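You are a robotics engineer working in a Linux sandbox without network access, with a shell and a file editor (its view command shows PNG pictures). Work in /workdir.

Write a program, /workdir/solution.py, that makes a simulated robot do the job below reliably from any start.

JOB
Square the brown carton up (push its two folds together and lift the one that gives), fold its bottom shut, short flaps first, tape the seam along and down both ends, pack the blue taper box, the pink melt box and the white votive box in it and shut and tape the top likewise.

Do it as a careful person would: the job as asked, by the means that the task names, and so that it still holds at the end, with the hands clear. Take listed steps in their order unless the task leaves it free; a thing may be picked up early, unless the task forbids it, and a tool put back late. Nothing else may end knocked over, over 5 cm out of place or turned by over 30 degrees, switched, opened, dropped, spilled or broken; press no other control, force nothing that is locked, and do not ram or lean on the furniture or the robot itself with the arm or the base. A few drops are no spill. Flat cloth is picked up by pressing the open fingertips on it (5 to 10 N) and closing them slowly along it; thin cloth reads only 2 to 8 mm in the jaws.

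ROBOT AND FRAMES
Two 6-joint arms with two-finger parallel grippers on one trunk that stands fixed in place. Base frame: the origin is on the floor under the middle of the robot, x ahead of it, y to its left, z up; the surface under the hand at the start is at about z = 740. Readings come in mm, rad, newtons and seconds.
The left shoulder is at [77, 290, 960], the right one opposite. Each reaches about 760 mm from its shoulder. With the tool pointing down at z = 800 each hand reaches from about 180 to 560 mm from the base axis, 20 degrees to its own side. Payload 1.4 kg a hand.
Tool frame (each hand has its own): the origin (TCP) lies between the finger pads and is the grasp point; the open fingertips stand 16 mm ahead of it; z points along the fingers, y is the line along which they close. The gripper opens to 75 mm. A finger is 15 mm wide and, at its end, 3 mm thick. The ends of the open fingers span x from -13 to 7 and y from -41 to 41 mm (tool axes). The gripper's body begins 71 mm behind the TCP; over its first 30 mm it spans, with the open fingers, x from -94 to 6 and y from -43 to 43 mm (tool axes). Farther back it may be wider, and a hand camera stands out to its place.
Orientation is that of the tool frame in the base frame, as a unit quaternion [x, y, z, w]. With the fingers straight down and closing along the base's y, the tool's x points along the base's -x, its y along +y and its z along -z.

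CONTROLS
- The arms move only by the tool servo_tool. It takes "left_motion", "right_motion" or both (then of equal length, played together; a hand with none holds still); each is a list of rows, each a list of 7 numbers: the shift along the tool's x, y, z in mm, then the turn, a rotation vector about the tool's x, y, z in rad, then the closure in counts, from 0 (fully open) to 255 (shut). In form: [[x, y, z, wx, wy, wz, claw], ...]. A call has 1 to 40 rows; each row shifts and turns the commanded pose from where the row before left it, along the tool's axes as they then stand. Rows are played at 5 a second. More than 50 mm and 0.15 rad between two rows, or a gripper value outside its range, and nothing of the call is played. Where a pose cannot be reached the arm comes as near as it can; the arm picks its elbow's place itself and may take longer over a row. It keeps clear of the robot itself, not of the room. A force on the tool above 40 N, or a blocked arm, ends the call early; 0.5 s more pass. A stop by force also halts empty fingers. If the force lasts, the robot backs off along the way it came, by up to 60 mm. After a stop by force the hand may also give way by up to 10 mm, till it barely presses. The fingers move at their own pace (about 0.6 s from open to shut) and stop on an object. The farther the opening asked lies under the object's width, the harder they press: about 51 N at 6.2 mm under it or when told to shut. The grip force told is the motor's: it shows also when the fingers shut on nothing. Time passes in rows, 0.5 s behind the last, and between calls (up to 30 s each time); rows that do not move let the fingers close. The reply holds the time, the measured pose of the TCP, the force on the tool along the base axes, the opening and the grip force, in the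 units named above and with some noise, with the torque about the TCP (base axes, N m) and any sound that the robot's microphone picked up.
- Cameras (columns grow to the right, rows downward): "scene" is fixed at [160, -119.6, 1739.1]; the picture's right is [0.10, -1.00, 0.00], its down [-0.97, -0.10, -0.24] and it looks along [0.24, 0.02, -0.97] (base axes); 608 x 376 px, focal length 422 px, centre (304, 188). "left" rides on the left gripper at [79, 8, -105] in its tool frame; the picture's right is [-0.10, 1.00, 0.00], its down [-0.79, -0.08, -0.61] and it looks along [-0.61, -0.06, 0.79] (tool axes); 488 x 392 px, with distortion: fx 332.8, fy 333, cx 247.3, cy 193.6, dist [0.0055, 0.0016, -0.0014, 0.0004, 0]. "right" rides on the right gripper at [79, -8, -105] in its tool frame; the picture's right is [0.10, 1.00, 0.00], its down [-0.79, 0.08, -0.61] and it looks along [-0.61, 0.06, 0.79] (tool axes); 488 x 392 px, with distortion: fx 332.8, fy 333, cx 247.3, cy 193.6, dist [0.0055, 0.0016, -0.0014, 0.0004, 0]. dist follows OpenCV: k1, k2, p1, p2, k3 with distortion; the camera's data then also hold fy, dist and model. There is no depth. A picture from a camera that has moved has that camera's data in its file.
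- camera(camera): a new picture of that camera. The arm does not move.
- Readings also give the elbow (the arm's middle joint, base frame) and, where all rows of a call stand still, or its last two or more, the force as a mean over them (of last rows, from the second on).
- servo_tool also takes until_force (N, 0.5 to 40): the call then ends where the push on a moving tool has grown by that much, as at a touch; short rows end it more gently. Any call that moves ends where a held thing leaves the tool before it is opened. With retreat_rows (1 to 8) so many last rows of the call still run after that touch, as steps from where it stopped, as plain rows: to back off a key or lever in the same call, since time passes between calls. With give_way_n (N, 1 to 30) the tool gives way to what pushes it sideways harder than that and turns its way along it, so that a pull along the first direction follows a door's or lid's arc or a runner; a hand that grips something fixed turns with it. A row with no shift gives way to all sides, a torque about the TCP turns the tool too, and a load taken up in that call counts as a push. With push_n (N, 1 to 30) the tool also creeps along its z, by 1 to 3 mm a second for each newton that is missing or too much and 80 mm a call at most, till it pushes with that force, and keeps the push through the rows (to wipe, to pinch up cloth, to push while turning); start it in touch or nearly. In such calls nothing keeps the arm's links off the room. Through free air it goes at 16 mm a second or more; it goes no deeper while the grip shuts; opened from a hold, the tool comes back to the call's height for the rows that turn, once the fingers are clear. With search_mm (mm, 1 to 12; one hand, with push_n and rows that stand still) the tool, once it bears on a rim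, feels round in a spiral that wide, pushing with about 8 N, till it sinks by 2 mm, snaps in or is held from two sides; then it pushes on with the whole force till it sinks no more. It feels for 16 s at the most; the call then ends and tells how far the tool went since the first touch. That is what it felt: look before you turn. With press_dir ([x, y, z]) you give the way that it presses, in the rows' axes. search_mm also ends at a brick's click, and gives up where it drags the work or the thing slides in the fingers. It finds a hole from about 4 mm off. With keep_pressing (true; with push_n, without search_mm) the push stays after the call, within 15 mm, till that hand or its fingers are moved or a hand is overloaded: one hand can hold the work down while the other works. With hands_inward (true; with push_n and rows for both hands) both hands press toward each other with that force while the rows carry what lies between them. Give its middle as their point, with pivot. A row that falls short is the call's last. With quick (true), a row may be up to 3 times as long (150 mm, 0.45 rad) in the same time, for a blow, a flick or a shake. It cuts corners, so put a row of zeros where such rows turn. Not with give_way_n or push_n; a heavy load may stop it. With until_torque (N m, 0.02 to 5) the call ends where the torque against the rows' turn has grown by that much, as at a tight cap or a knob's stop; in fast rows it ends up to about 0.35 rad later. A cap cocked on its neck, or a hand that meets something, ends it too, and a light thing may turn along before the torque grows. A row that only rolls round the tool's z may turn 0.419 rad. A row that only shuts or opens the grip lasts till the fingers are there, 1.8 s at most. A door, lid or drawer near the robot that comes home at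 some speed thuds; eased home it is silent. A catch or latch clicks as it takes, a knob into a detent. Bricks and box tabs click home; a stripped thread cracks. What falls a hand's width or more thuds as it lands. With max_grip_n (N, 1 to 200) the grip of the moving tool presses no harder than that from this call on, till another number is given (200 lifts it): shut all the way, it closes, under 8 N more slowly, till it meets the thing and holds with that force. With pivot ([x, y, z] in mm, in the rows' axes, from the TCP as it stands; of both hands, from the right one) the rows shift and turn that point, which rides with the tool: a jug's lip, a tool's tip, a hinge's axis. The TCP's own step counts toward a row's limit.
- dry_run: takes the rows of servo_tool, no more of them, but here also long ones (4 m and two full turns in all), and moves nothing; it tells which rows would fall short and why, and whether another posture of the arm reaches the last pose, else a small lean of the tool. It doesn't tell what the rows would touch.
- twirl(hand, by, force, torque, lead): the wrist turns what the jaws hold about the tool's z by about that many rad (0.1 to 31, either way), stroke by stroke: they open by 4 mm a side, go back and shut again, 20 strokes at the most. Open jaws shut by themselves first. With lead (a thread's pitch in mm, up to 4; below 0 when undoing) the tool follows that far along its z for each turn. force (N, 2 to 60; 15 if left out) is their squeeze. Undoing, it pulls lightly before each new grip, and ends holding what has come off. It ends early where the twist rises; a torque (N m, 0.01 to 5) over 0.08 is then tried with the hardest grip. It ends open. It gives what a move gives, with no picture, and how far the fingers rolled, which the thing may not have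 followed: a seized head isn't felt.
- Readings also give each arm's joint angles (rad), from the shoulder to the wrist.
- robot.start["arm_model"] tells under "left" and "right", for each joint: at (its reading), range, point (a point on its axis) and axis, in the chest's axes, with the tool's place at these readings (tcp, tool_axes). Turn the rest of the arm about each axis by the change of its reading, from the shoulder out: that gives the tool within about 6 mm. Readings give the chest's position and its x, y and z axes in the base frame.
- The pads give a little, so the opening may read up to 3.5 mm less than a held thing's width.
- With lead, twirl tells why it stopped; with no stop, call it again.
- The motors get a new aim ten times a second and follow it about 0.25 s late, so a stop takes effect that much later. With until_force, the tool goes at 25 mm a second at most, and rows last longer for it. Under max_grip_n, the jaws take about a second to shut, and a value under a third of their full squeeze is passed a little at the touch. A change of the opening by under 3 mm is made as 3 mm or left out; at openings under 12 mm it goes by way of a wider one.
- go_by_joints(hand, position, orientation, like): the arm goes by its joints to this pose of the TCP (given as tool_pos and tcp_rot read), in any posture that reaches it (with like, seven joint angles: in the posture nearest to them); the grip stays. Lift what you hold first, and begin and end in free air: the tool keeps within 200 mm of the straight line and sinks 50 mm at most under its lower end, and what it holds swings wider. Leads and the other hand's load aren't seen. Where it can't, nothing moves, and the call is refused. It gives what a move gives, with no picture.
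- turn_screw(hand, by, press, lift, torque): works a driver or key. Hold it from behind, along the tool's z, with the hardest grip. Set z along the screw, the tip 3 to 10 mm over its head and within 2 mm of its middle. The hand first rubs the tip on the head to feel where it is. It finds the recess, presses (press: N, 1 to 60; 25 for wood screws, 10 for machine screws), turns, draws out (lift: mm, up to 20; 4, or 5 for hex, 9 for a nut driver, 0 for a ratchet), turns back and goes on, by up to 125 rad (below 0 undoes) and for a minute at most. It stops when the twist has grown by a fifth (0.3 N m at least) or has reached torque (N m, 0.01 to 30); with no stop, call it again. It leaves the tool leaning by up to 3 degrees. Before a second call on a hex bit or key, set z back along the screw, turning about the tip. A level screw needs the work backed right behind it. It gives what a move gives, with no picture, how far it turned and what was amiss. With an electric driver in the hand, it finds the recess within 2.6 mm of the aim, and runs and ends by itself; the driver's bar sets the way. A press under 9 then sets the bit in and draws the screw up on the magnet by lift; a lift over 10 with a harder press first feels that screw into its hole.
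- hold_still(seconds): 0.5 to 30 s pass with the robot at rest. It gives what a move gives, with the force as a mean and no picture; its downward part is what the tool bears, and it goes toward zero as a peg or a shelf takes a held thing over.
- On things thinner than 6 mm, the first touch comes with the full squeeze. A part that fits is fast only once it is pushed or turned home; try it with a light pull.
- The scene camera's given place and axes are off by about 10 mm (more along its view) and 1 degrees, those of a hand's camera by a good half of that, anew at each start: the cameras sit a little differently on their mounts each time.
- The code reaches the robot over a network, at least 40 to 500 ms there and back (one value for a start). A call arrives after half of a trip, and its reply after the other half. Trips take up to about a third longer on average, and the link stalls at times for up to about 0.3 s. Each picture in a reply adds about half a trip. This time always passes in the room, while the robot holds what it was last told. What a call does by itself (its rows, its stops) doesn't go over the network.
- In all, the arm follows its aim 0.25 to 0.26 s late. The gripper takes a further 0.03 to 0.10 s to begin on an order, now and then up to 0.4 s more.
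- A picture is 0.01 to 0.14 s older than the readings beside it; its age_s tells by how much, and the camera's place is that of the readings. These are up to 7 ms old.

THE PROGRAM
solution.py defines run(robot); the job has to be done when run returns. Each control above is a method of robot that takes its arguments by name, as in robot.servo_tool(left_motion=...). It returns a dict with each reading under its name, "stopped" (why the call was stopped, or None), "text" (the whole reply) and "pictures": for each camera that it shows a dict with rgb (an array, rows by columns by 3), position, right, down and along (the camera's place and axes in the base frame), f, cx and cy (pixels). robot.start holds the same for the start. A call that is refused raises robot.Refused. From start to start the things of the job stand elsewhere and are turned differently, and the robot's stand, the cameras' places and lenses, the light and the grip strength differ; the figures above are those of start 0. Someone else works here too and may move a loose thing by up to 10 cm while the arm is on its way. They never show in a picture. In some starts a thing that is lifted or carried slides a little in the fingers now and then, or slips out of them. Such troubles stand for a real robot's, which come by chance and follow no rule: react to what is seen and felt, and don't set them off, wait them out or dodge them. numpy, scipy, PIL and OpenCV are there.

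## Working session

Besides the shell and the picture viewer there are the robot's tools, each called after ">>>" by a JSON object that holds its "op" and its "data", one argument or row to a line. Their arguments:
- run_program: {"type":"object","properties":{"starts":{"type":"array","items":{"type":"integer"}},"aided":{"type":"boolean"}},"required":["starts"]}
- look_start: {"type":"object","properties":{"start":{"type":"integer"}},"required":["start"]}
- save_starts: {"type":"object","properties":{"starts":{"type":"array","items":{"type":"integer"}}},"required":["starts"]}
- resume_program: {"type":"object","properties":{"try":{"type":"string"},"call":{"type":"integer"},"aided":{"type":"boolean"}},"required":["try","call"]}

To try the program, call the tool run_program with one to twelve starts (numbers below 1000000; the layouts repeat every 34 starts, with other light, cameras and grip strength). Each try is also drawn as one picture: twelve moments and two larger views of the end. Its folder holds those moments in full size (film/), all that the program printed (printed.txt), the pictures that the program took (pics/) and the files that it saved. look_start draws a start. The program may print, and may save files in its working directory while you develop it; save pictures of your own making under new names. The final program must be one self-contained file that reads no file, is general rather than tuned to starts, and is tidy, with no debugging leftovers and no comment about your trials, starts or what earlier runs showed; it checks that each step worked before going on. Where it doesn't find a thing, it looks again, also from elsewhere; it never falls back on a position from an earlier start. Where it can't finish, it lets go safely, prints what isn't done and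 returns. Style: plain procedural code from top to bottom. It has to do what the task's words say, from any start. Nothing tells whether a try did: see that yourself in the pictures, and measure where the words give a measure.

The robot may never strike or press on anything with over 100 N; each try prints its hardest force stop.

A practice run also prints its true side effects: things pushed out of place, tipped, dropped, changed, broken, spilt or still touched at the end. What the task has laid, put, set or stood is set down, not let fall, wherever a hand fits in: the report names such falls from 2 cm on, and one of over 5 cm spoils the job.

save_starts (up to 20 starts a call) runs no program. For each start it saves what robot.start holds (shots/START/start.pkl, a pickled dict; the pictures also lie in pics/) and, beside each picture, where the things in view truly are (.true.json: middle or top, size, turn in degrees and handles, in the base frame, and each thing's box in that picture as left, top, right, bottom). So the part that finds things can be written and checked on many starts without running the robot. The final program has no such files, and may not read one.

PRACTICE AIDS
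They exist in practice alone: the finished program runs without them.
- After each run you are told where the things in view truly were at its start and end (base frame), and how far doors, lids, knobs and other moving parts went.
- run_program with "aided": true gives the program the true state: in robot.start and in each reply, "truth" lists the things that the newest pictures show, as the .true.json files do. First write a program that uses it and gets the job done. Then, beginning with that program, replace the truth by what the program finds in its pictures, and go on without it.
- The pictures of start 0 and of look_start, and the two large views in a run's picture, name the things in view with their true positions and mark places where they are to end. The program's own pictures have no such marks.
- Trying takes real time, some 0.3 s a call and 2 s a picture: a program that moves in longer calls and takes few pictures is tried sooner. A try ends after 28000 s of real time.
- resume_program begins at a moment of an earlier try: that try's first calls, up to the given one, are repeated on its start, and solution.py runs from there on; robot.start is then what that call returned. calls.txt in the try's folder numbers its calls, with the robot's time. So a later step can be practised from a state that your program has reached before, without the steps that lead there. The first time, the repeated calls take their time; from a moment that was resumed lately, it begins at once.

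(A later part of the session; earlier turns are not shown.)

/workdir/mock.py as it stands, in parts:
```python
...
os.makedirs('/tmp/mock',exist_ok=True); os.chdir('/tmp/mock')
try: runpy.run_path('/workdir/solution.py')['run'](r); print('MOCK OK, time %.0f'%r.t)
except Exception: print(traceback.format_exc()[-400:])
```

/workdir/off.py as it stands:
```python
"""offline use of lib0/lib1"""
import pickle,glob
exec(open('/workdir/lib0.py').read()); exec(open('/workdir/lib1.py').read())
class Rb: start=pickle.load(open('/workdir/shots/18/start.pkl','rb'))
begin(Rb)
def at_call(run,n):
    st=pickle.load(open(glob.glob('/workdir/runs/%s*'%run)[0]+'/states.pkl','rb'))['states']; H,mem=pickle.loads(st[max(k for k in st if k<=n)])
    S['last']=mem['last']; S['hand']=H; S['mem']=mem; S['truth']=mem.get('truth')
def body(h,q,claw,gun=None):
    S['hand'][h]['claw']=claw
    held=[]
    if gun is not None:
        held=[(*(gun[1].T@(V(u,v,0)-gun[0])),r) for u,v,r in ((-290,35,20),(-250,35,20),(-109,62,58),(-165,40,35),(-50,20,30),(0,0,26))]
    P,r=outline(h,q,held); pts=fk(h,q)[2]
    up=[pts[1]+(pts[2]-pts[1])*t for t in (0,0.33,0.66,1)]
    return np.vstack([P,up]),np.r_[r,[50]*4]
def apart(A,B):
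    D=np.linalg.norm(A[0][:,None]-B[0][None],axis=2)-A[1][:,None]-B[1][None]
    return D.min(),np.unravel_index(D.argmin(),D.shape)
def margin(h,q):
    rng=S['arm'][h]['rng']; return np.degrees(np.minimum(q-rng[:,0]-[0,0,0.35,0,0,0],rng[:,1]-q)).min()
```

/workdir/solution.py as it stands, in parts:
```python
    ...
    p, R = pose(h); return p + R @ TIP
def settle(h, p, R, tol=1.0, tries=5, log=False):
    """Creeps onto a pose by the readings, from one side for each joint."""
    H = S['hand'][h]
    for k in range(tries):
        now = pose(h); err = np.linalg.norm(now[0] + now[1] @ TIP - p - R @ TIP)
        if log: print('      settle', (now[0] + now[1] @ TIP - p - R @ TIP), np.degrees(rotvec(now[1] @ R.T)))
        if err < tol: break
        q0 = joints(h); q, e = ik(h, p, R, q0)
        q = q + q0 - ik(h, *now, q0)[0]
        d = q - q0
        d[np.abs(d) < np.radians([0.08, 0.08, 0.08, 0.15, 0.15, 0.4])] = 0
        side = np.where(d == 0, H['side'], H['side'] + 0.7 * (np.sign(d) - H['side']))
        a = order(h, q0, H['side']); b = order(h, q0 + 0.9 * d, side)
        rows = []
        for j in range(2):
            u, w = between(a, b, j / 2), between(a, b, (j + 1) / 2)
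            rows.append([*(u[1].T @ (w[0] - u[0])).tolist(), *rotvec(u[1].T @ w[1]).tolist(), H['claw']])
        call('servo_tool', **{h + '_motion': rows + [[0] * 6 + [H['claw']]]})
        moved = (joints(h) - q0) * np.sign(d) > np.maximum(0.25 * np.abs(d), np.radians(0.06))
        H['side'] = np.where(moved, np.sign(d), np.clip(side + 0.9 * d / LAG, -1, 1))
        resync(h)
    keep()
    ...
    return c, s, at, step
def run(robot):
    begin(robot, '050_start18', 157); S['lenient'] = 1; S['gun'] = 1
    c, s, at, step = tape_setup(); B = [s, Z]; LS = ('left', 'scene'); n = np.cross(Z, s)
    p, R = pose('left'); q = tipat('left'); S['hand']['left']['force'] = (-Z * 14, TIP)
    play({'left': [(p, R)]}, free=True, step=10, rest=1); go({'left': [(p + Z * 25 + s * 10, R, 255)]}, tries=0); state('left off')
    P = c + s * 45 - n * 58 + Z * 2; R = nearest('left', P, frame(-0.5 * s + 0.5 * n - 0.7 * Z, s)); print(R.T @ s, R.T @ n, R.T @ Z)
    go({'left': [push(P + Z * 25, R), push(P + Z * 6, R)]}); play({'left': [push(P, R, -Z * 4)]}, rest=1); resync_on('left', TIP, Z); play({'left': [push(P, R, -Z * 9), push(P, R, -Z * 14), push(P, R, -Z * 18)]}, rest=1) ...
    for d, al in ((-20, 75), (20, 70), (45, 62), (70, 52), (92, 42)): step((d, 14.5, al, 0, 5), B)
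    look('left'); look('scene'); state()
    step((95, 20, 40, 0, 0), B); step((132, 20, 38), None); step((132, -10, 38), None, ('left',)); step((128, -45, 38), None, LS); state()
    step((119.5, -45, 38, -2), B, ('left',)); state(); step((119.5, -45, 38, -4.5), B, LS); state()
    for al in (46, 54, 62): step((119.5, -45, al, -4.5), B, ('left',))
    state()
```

```bash
cd /workdir
for r in 017 021; do echo "== $r"; python - <<E
import glob
s=open(glob.glob('/workdir/runs/${r}*')[0]+'/solution.py').read()
i=s.rfind('def run(robot)'); j=s.rfind('def settle'); k=s.find('\ndef ',j+5)
print(s[k:] if '$r'=='017' else s[s.rfind('\ndef ',0,i-5):])
E
done; grep -v '^truly' runs/017_start18/printed.txt | cut -c1-170 | tail -32;  cut -c1-170 runs/021_start18/printed.txt | tail -30
```

```text
== 017

def run(robot):
    begin(robot)
    O = V(50, 50, 0)
    RL = rot(Y, -25) @ rot(Z, -90) @ DOWN; RR = rot(X, 15) @ DOWN
    go({'right': [push(O + [378, -380, 900], RR, claw=255)]}, tries=0)
    go({'left': [push(O + [235, -120, 860], RL, claw=255)], 'right': [push(O + [378, -380, 850], RR, claw=255)]}, tries=0)
    go({'left': [push(O + [235, -120, 755], RL)], 'right': [push(O + [378, -380, 755], RR)]}, tries=0)
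    play({'left': [push(O + [235, -120, 738], RL, [0, 0, -2])], 'right': [push(O + [378, -380, 738], RR)]}, step=8, quiet=True)
    z0 = tipat('left')[2]; print('z0', z0)
    look('scene')
    x = 235
    for k in range(4):
        go({'left': [push(O + [x + 3, -120, z0 + 6], RL)]}, tries=0, step=5)
        settle('left', *tip(O + [x + 8, -120, z0 + 6], RL), log=True)
        for dx in (14, 20, 26):
            settle('left', *tip(O + [x + dx, -120, z0 + 6], RL), tol=1.5, tries=3, log=True)
        play({'left': [push(O + [x + 27, -120, z0 + 2], RL, [0, 0, -5])]}, step=3, rest=1, quiet=True); state()
        dz = tipat('left')[2] - z0; print('pressed', dz)
        if 0.5 < dz < 4.5: break
        x += 8
    play({'left': [push(O + [x + 27, -120, z0 + 2], RL, [0, 0, -10])]}, step=3, rest=1, quiet=True)
    x, y = S['truth']['brown carton']['centre'][:2]
    def arc(a, f=0):
        t = math.radians(a); r = np.interp(a, [0, 15, 45], [148, 148, 130]); R = rot(X, np.interp(a, [0, 15, 60], [15, 15, 50])) @ DOWN
        return push([x, y - 110 - r * math.cos(t), 740 + r * math.sin(t)], R, [0, f, 0])
    play({'right': [arc(a, 4) for a in (0, 0, 4, 8, 16)] + [arc(25, 3), arc(35, 2), arc(45, 1)]}, step=6, rest=1); state()
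    now = 45
    for top in (60, 90, 120, 145):
        play({'right': [arc(a) for a in np.arange(now, top + 1, 5)]}, step=12, rest=1); state('top %d' % top)
        if top == 90: look('scene')
        now = max(top - 70, 15)
        play({'right': [arc(a) for a in np.arange(top, now - 1, -5)]}, step=12, rest=1); state('back %d' % now)
    look('scene')
    call('hold_still', seconds=10); state()

== 021

def lean(h, p, tilt, x, az=None):
    """Fingers leaning away from the shoulder, tool x as near x as it goes."""
    d = unit((p - S['arm'][h]['pt'][0]) * [1, 1, 0]) if az is None else az
    return frame(d * sind(tilt) - Z * cosd(tilt), x)
def run(robot):
    begin(robot, '017_start18', 23)
    def arc(a, f=0):
        t = math.radians(a); r = np.interp(a, [0, 15, 45], [148, 148, 130]); R = rot(X, np.interp(a, [0, 15, 60], [15, 15, 50])) @ DOWN
        return push([440, -165 - r * math.cos(t), 740 + r * math.sin(t)], R, [0, f, 0])
    play({'right': [arc(150), arc(155), arc(158)]}, step=12, rest=1); look('scene'); state()
    play({'right': [arc(a) for a in np.arange(155, 64, -10)]}, step=20, rest=1); state()
    p, R = pose('left'); q, Q = pose('right')
    go({'left': [(p + [0, 0, 15], R), (p + [-25, 0, 30], R), (p + [-25, 30, 200], R), (V(300, 300, 980), DOWN)], 'right': [(q + [0, -20, 10], Q), (q + [0, -30, 30], Q), (q + [0, -50, 50], Q), (V(380, -270, 1000), DOWN)]}, tries=0, swing=True)
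    look('scene'); state()
    H0, e = lying() if (ang('left wall') or 90) > 10 else (V(394, -45, 893), rot(Z, -86) @ X)
    yaw = math.degrees(math.atan2(e[1], e[0]))
    def at(H, e, th, back=0, claw=None):
        a = np.cross(Z, e); f = a * cosd(th) - Z * sind(th)
        d = f * cosd(30) - e * sind(30)
        return (H - 42 * f + 15 * e - d * back, frame(d, e), claw)
    go({'right': [at(H0 + Z * 10, e, 26, 60, 0)]}, swing=True, tries=0)
    go({'right': [at(H0 - Z * 14, e, 26, 50, 0), at(H0 - Z * 10, e, 26, 0, 0)]})
    play({'right': [at(H0 - Z * 4, e, 26, 0, 128), at(H0, e, 26, 0, 255)]}, rest=4); state('pinched')
    e1 = rot(Z, 135) @ X; H1 = V(450, -70, 916) + np.cross(Z, e1) * 77
    way = []
    for k, th, z in ((0.05, 40, 965), (0.2, 60, 988), (0.4, 85, 965), (0.6, 96, 940), (1, 96, 930)):
        H = H0 + (H1 - H0) * k; H[2] = z; way.append(at(H, rot(Z, yaw + (-225 - yaw) * k) @ X, th))
    play({'right': way}, step=20, rest=1); state('over')
    play({'right': [at(H1, e1, 92)]}, step=8, rest=1); state('down')
    grip('right', 100); state('open')
    play({'right': [at(H1, e1, 85, 35), (V(350, -280, 1010), rot(Y, -15) @ DOWN, 255)]}, step=20, rest=1); look('scene'); state('off')

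z0 738.1447453862355
      settle [-3.2 -2.7 -1.1] [-0.8  0.9  0.4]
      settle [-2.4 -1.6 -1.3] [-0.4  0.8 -0.2]
      settle [-0.3  0.   0.1] [ 0.  -0.2 -0. ]
      settle [-6.3  0.   0.1] [ 0.  -0.2 -0. ]
      settle [-1.2 -0.1  0.9] [-0.1 -0.2 -0. ]
      settle [-7.2 -0.1  0.9] [-0.1 -0.2 -0. ]
      settle [-1.1  0.2  0.3] [ 0.1 -0.  -0.3]
      settle [-7.1  0.2  0.3] [ 0.1 -0.  -0.3]
      settle [-1.5 -0.2  0.1] [-0.1 -0.1  0.1]
      settle [0.5 0.6 0.5] [-0.  -0.1  0.1]
    root(440,-57,742) y-92 t0 bbf=0 btf=0 bw=178 fbf=0 ftf=0 lbf=0 ltf=0 lw=2 gun(462,-443,769) y6 t0
pressed 1.5738490056969567
#15 R (437,-269,844) e(4,-15,-11) r(-3,-1,0) F(-2,-4,1) w0 
    root(442,-48,742) y-89 t0 bbf=0 btf=0 bw=144 fbf=0 ftf=0 lbf=0 ltf=0 lw=35 gun(462,-443,769) y6 t0
#16 R (437,-244,863) e(3,-10,-5) r(-2,-1,0) F(-5,1,0) w0 
   top 60 root(443,-47,742) y-89 t0 bbf=0 btf=0 bw=128 fbf=0 ftf=0 lbf=0 ltf=0 lw=52 gun(462,-443,769) y6 t0
#17 R (437,-314,794) e(-6,3,-9) r(1,2,0) F(2,-1,0) w0 
   back 15 root(443,-47,742) y-89 t0 bbf=0 btf=0 bw=162 fbf=0 ftf=0 lbf=0 ltf=0 lw=17 gun(462,-443,769) y6 t0
#18 R (437,-179,880) e(-1,5,15) r(4,2,-1) F(5,-5,5) w0 
   top 90 root(443,-41,742) y-87 t0 bbf=0 btf=0 bw=96 fbf=0 ftf=0 lbf=0 ltf=0 lw=83 gun(462,-443,769) y6 t0
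#20 R (437,-308,805) e(-2,2,-7) r(1,1,0) F(3,-1,1) w0 
   back 20 root(443,-41,742) y-87 t0 bbf=0 btf=0 bw=153 fbf=0 ftf=0 lbf=0 lw=26 rbf=0 rtf=0 rw=26 gun(462,-443,769) y6 t0
#21 R (437,-114,863) e(0,0,1) r(0,0,0) F(1,-2,3) w0 
   top 120 root(443,-41,742) y-87 t0 bbf=0 btf=0 bw=69 fbf=0 ftf=0 lbf=0 ltf=0 lw=110 rbf=0 rtf=0 rw=110
#22 R (437,-261,851) e(-1,1,0) r(1,0,0) F(3,-1,0) w0 
   back 50 root(443,-41,742) y-87 t0 bbf=0 btf=0 bw=129 fbf=0 ftf=0 lbf=0 lw=50 rbf=0 rtf=0 rw=50 gun(462,-443,769) y6 t0
#23 R (437,-73,825) e(-3,-1,7) r(0,1,0) F(-1,-4,6) w0 
   top 145 root(443,-41,742) y-87 t0 bbf=0 btf=0 bw=45 fbf=-1 ftf=0 lbf=1 ltf=0 lw=135 rbf=0 rtf=0 rw=135
#24 R (437,-213,876) e(2,0,1) r(0,0,0) F(-5,2,0) w0 
   back 75 root(443,-41,742) y-86 t0 bbf=0 btf=0 bw=101 fbf=0 ftf=0 lbf=1 ltf=0 lw=78 rbf=0 rtf=0 rw=78
    root(444,-41,742) y-86 t0 bbf=0 btf=0 bw=101 fbf=0 ftf=0 lbf=1 ltf=0 lw=78 rbf=0 rtf=0 rw=78
#24 R (437,-57,799) e(0,-7,29) r(3,3,-1) F(-1,-10,14) w0 
    root(446,-31,742) y-83 t0 bbf=0 btf=0 bw=45 fbf=0 ftf=0 lbf=1 ltf=0 lw=135 rbf=0 rtf=0 rw=135
#26 R (437,-232,868) e(-1,1,2) r(0,0,0) F(-6,2,0) w0 
    root(447,-31,742) y-83 t0 bbf=0 btf=0 bw=93 fbf=0 ftf=0 lbf=1 lw=86 rbf=0 rtf=0 rw=86 gun(462,-443,769) y6 t0
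    root(445,-30,742) y-84 t0 bbf=0 bw=94 lbf=1 rbf=0 rtf=0 rw=85
#33 R (360,-65,914) e(7,3,16) r(2,-3,0) F(0,1,-3) w2 
   pinched root(432,-25,746) y-90 t5 bbf=-21 btf=0 bw=96 fbf=1 lbf=1 lw=83 rbf=0 rtf=0 rw=83
#34 R (382,-117,972) e(-1,1,0) r(1,0,0) F(-4,-5,-4) w2 
   over root(520,-46,879) y132 t88 bbf=-7 btf=0 bw=97 fbf=1 lbf=1 lw=82 rbf=0 rtf=0 rw=82
#35 R (384,-115,958) e(2,1,6) r(1,-1,0) F(-4,-4,-2) w2 
   down root(526,-45,878) y131 t91 bbf=-2 btf=0 bw=96 fbf=1 lbf=1 lw=83 rbf=0 rtf=0 rw=83
#36 R (384,-115,958) e(2,1,6) r(1,-1,0) F(-2,-4,0) w46 
   open root(520,-31,866) y130 t90 bbf=-5 btf=0 bw=96 fbf=1 lbf=1 lw=83 rbf=0 rtf=0 rw=83
#37 R (350,-280,1010) e(4,-2,-2) r(0,0,-1) F(0,1,-4) w2 
   off root(368,-129,889) y176 t90 bbf=-2 btf=0 bw=100 fbf=1 lbf=1 lw=79 rbf=0 rtf=0 rw=79
```

```bash
cd /workdir; cat lay.py; python lay.py | cut -c1-170
```

```text
import json,glob,numpy as np
def things(s):
    T={}
    for f in glob.glob(f'/workdir/shots/{s}/pics/*.true.json'):
        for t in json.load(open(f))['things']: T[t['name']]=t
    return T
REF={'purple wax rosette':(348,286),'teal wax rosette':(408,286),'pink wax bloom':(348,344),'plant board':(408,315),'green tape gun':(412,-493),'carton leaflet':(767,-180),'tall wax cactus':(468,315)}
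def shift(T):
    for k,v in REF.items():
        if k in T: return np.array(T[k]['centre'][:2])-v
if __name__=='__main__':
  for s in range(34):
    T=things(s); d=shift(T)
    f=lambda n: '%4d %4d %4d'%(*T[n]['centre'][:2],T[n]['yaw']) if n in T else '   -    -    -'
    print('%2d'%s,'d',d if d is None else '%4d %4d'%tuple(d),'| C',f('brown carton'),'| B',f('blue taper box'),'| P',f('pink melt box'),'| W',f('white votive box'),'| G',f('green tape gun'))
  names={}
  for s in range(34):
    T=things(s); d=shift(T)
    for k,t in T.items():
        if 'brown' not in k and ' box' not in k and 'centre' in t and d is not None: names.setdefault(k,[]).append([*(np.array(t['centre'][:2])-d),t['centre'][2],t.get('yaw',0),*t.get('size',[0,0,0])])
  for k,v in names.items(): print(k,len(v),np.min(v,0),np.max(v,0)[:4])
 0 d    0    0 | C  378 -105  -90 | B  374  208    2 | P  308  113   13 | W  562   83  116 | G    -    -    -
 1 d    0  -50 | C  354 -190  -69 | B  305  115  -13 | P  280   -3    1 | W  475   58 -121 | G    -    -    -
 2 d  100  -50 | C    -    -    - | B  456  144  178 | P  389   23 -169 | W  641   47  -28 | G    -    -    -
 3 d   50    0 | C  453 -145  -78 | B  377  168 -171 | P  490   57   -9 | W  612   90  -90 | G    -    -    -
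 4 d  150  100 | C  513  -79  -83 | B  479  277 -178 | P  455  144   -8 | W  728  294   58 | G    -    -    -
 5 d   50  100 | C  428  -58  -73 | B  564  310    2 | P  342  209 -169 | W  554  181  -54 | G    -    -    -
 6 d  100  -50 | C  478 -155  -90 | B  448  100    2 | P  423   15   -4 | W  631  120  120 | G    -    -    -
 7 d  100   50 | C  474  -61  -79 | B  721  151 -122 | P  411  109    7 | W  558  176  142 | G    -    -    -
 8 d  100  -50 | C    -    -    - | B  512   73 -124 | P  355   11 -169 | W  368  119   39 | G    -    -    -
 9 d  150  -50 | C    -    -    - | B  640  112  -19 | P  482  111    6 | W  683    4    2 | G    -    -    -
10 d  100   50 | C  435  -85  -91 | B  485  228    5 | P  465  116  114 | W  613  126 -169 | G    -    -    -
11 d  100 -100 | C  429 -194  -86 | B  622   74 -148 | P  464  -10  149 | W  620  -39    1 | G    -    -    -
12 d  150 -100 | C  488 -231  -99 | B  521   78  -33 | P  436  -44   10 | W  702  -30   24 | G    -    -    -
13 d  150    0 | C  528 -105  -90 | B  458  185  155 | P  473   65   -4 | W  700  106  105 | G    -    -    -
14 d  100  -50 | C    -    -    - | B  469  122   18 | P  393   29  176 | W  672  132   61 | G    -    -    -
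15 d    0    0 | C  422 -120 -102 | B  394  181    0 | P  386   63 -177 | W  553   79    2 | G    -    -    -
16 d  100    0 | C  498 -128  -99 | B  429  183    2 | P  395  108   -7 | W  601   84  150 | G    -    -    -
17 d   50    0 | C  428 -105  -90 | B  500  104 -110 | P  359  116 -158 | W  614  112  106 | G    -    -    -
18 d   50   50 | C  428  -55  -90 | B  398  200    2 | P  396  118    5 | W  628  174 -110 | G    -    -    -
19 d    0  -50 | C    -    -    - | B  348  100    2 | P  323   15   -4 | W  546   51   79 | G    -    -    -
20 d  150  -50 | C  491 -165  -63 | B  461  105   11 | P  436   -2  177 | W  672  -43  -72 | G    -    -    -
21 d   50    0 | C  458 -144 -119 | B  479  169   -7 | P  335   70  -18 | W  563   58  142 | G    -    -    -
22 d  150  100 | C  461  -20  -94 | B  574  238    0 | P  508  168    2 | W  434  309    8 | G    -    -    -
23 d    0   50 | C  411 -144  -12 | B  391  189  -96 | P  538  227   14 | W  541   98  -38 | G  412 -443    6
24 d    0    0 | C  378 -105  -90 | B  348  150    2 | P  323   65   -4 | W  602   99   79 | G    -    -    -
25 d  150  100 | C  510  -60  -87 | B  471  296  -12 | P  403  177   87 | W  659  198  -13 | G    -    -    -
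26 d   50    0 | C  375 -165   11 | B  380  178  -10 | P  374   54 -157 | W  514   77 -174 | G    -    -    -
27 d    0    0 | C  419 -142  -98 | B  575  157  -87 | P  394  100  163 | W  275  197   97 | G    -    -    -
28 d   50   50 | C  408  -63  -90 | B  382  196   -5 | P  396  113   -6 | W  555  207  157 | G    -    -    -
29 d  150  -50 | C    -    -    - | B  470  129  -20 | P  549   22    8 | W  740  101   15 | G    -    -    -
30 d   50  -50 | C    -    -    - | B  449  135  -15 | P  346   11 -172 | W  541   23  160 | G    -    -    -
31 d   50   50 | C  337  -21  -83 | B  388  248   -7 | P  490  130   -2 | W  623  120  107 | G    -    -    -
32 d  100  -50 | C    -    -    - | B  458  126  -12 | P  662  111  -25 | W  484    9  -19 | G    -    -    -
33 d   50 -100 | C    -    -    - | B  374   78 -159 | P  342  -35   18 | W  543    4  152 | G    -    -    -
purple wax rosette 32 [348. 286. 766. 132.  38.  38.  39.] [348. 286. 766. 132.]
teal wax rosette 27 [ 408.  286.  766. -154.   40.   40.   39.] [ 408.  286.  766. -154.]
pink wax bloom 32 [348. 344. 766.  95.  34.  34.  39.] [348. 344. 766.  95.]
concrete candle trough 18 [428. 540. 763. -90. 250. 120.  46.] [428. 540. 763. -90.]
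plant board 21 [408. 315. 750. -90. 112. 176.  20.] [408. 315. 750. -90.]
tall wax cactus 10 [ 468.  315.  782. -117.   24.   24.   71.] [ 468.  315.  782. -117.]
yellow wax bloom 10 [348. 736. 766. -53.  34.  34.  39.] [348. 736. 766. -53.]
wooden tube wick 4 [408. 736. 771. -90.   8.   8.  52.] [408. 736. 771. -90.]
green tape gun 1 [ 412. -493.  769.    6.  307.  125.   58.] [ 412. -493.  769.    6.]
```

```bash
cd /workdir && ls
```

```text
an1.py
an2.py
body.py
body_flaps.py
body_flaps2.py
body_gun.py
cam.py
kin.py
lay.py
lg.py
lib0.py
lib1.py
mk.sh
mock.py
mont.py
off.py
pics
runs
shots
show.py
solution.py
start0
t1.py
t2.py
t3.py
t4.py
tv.py
view
```

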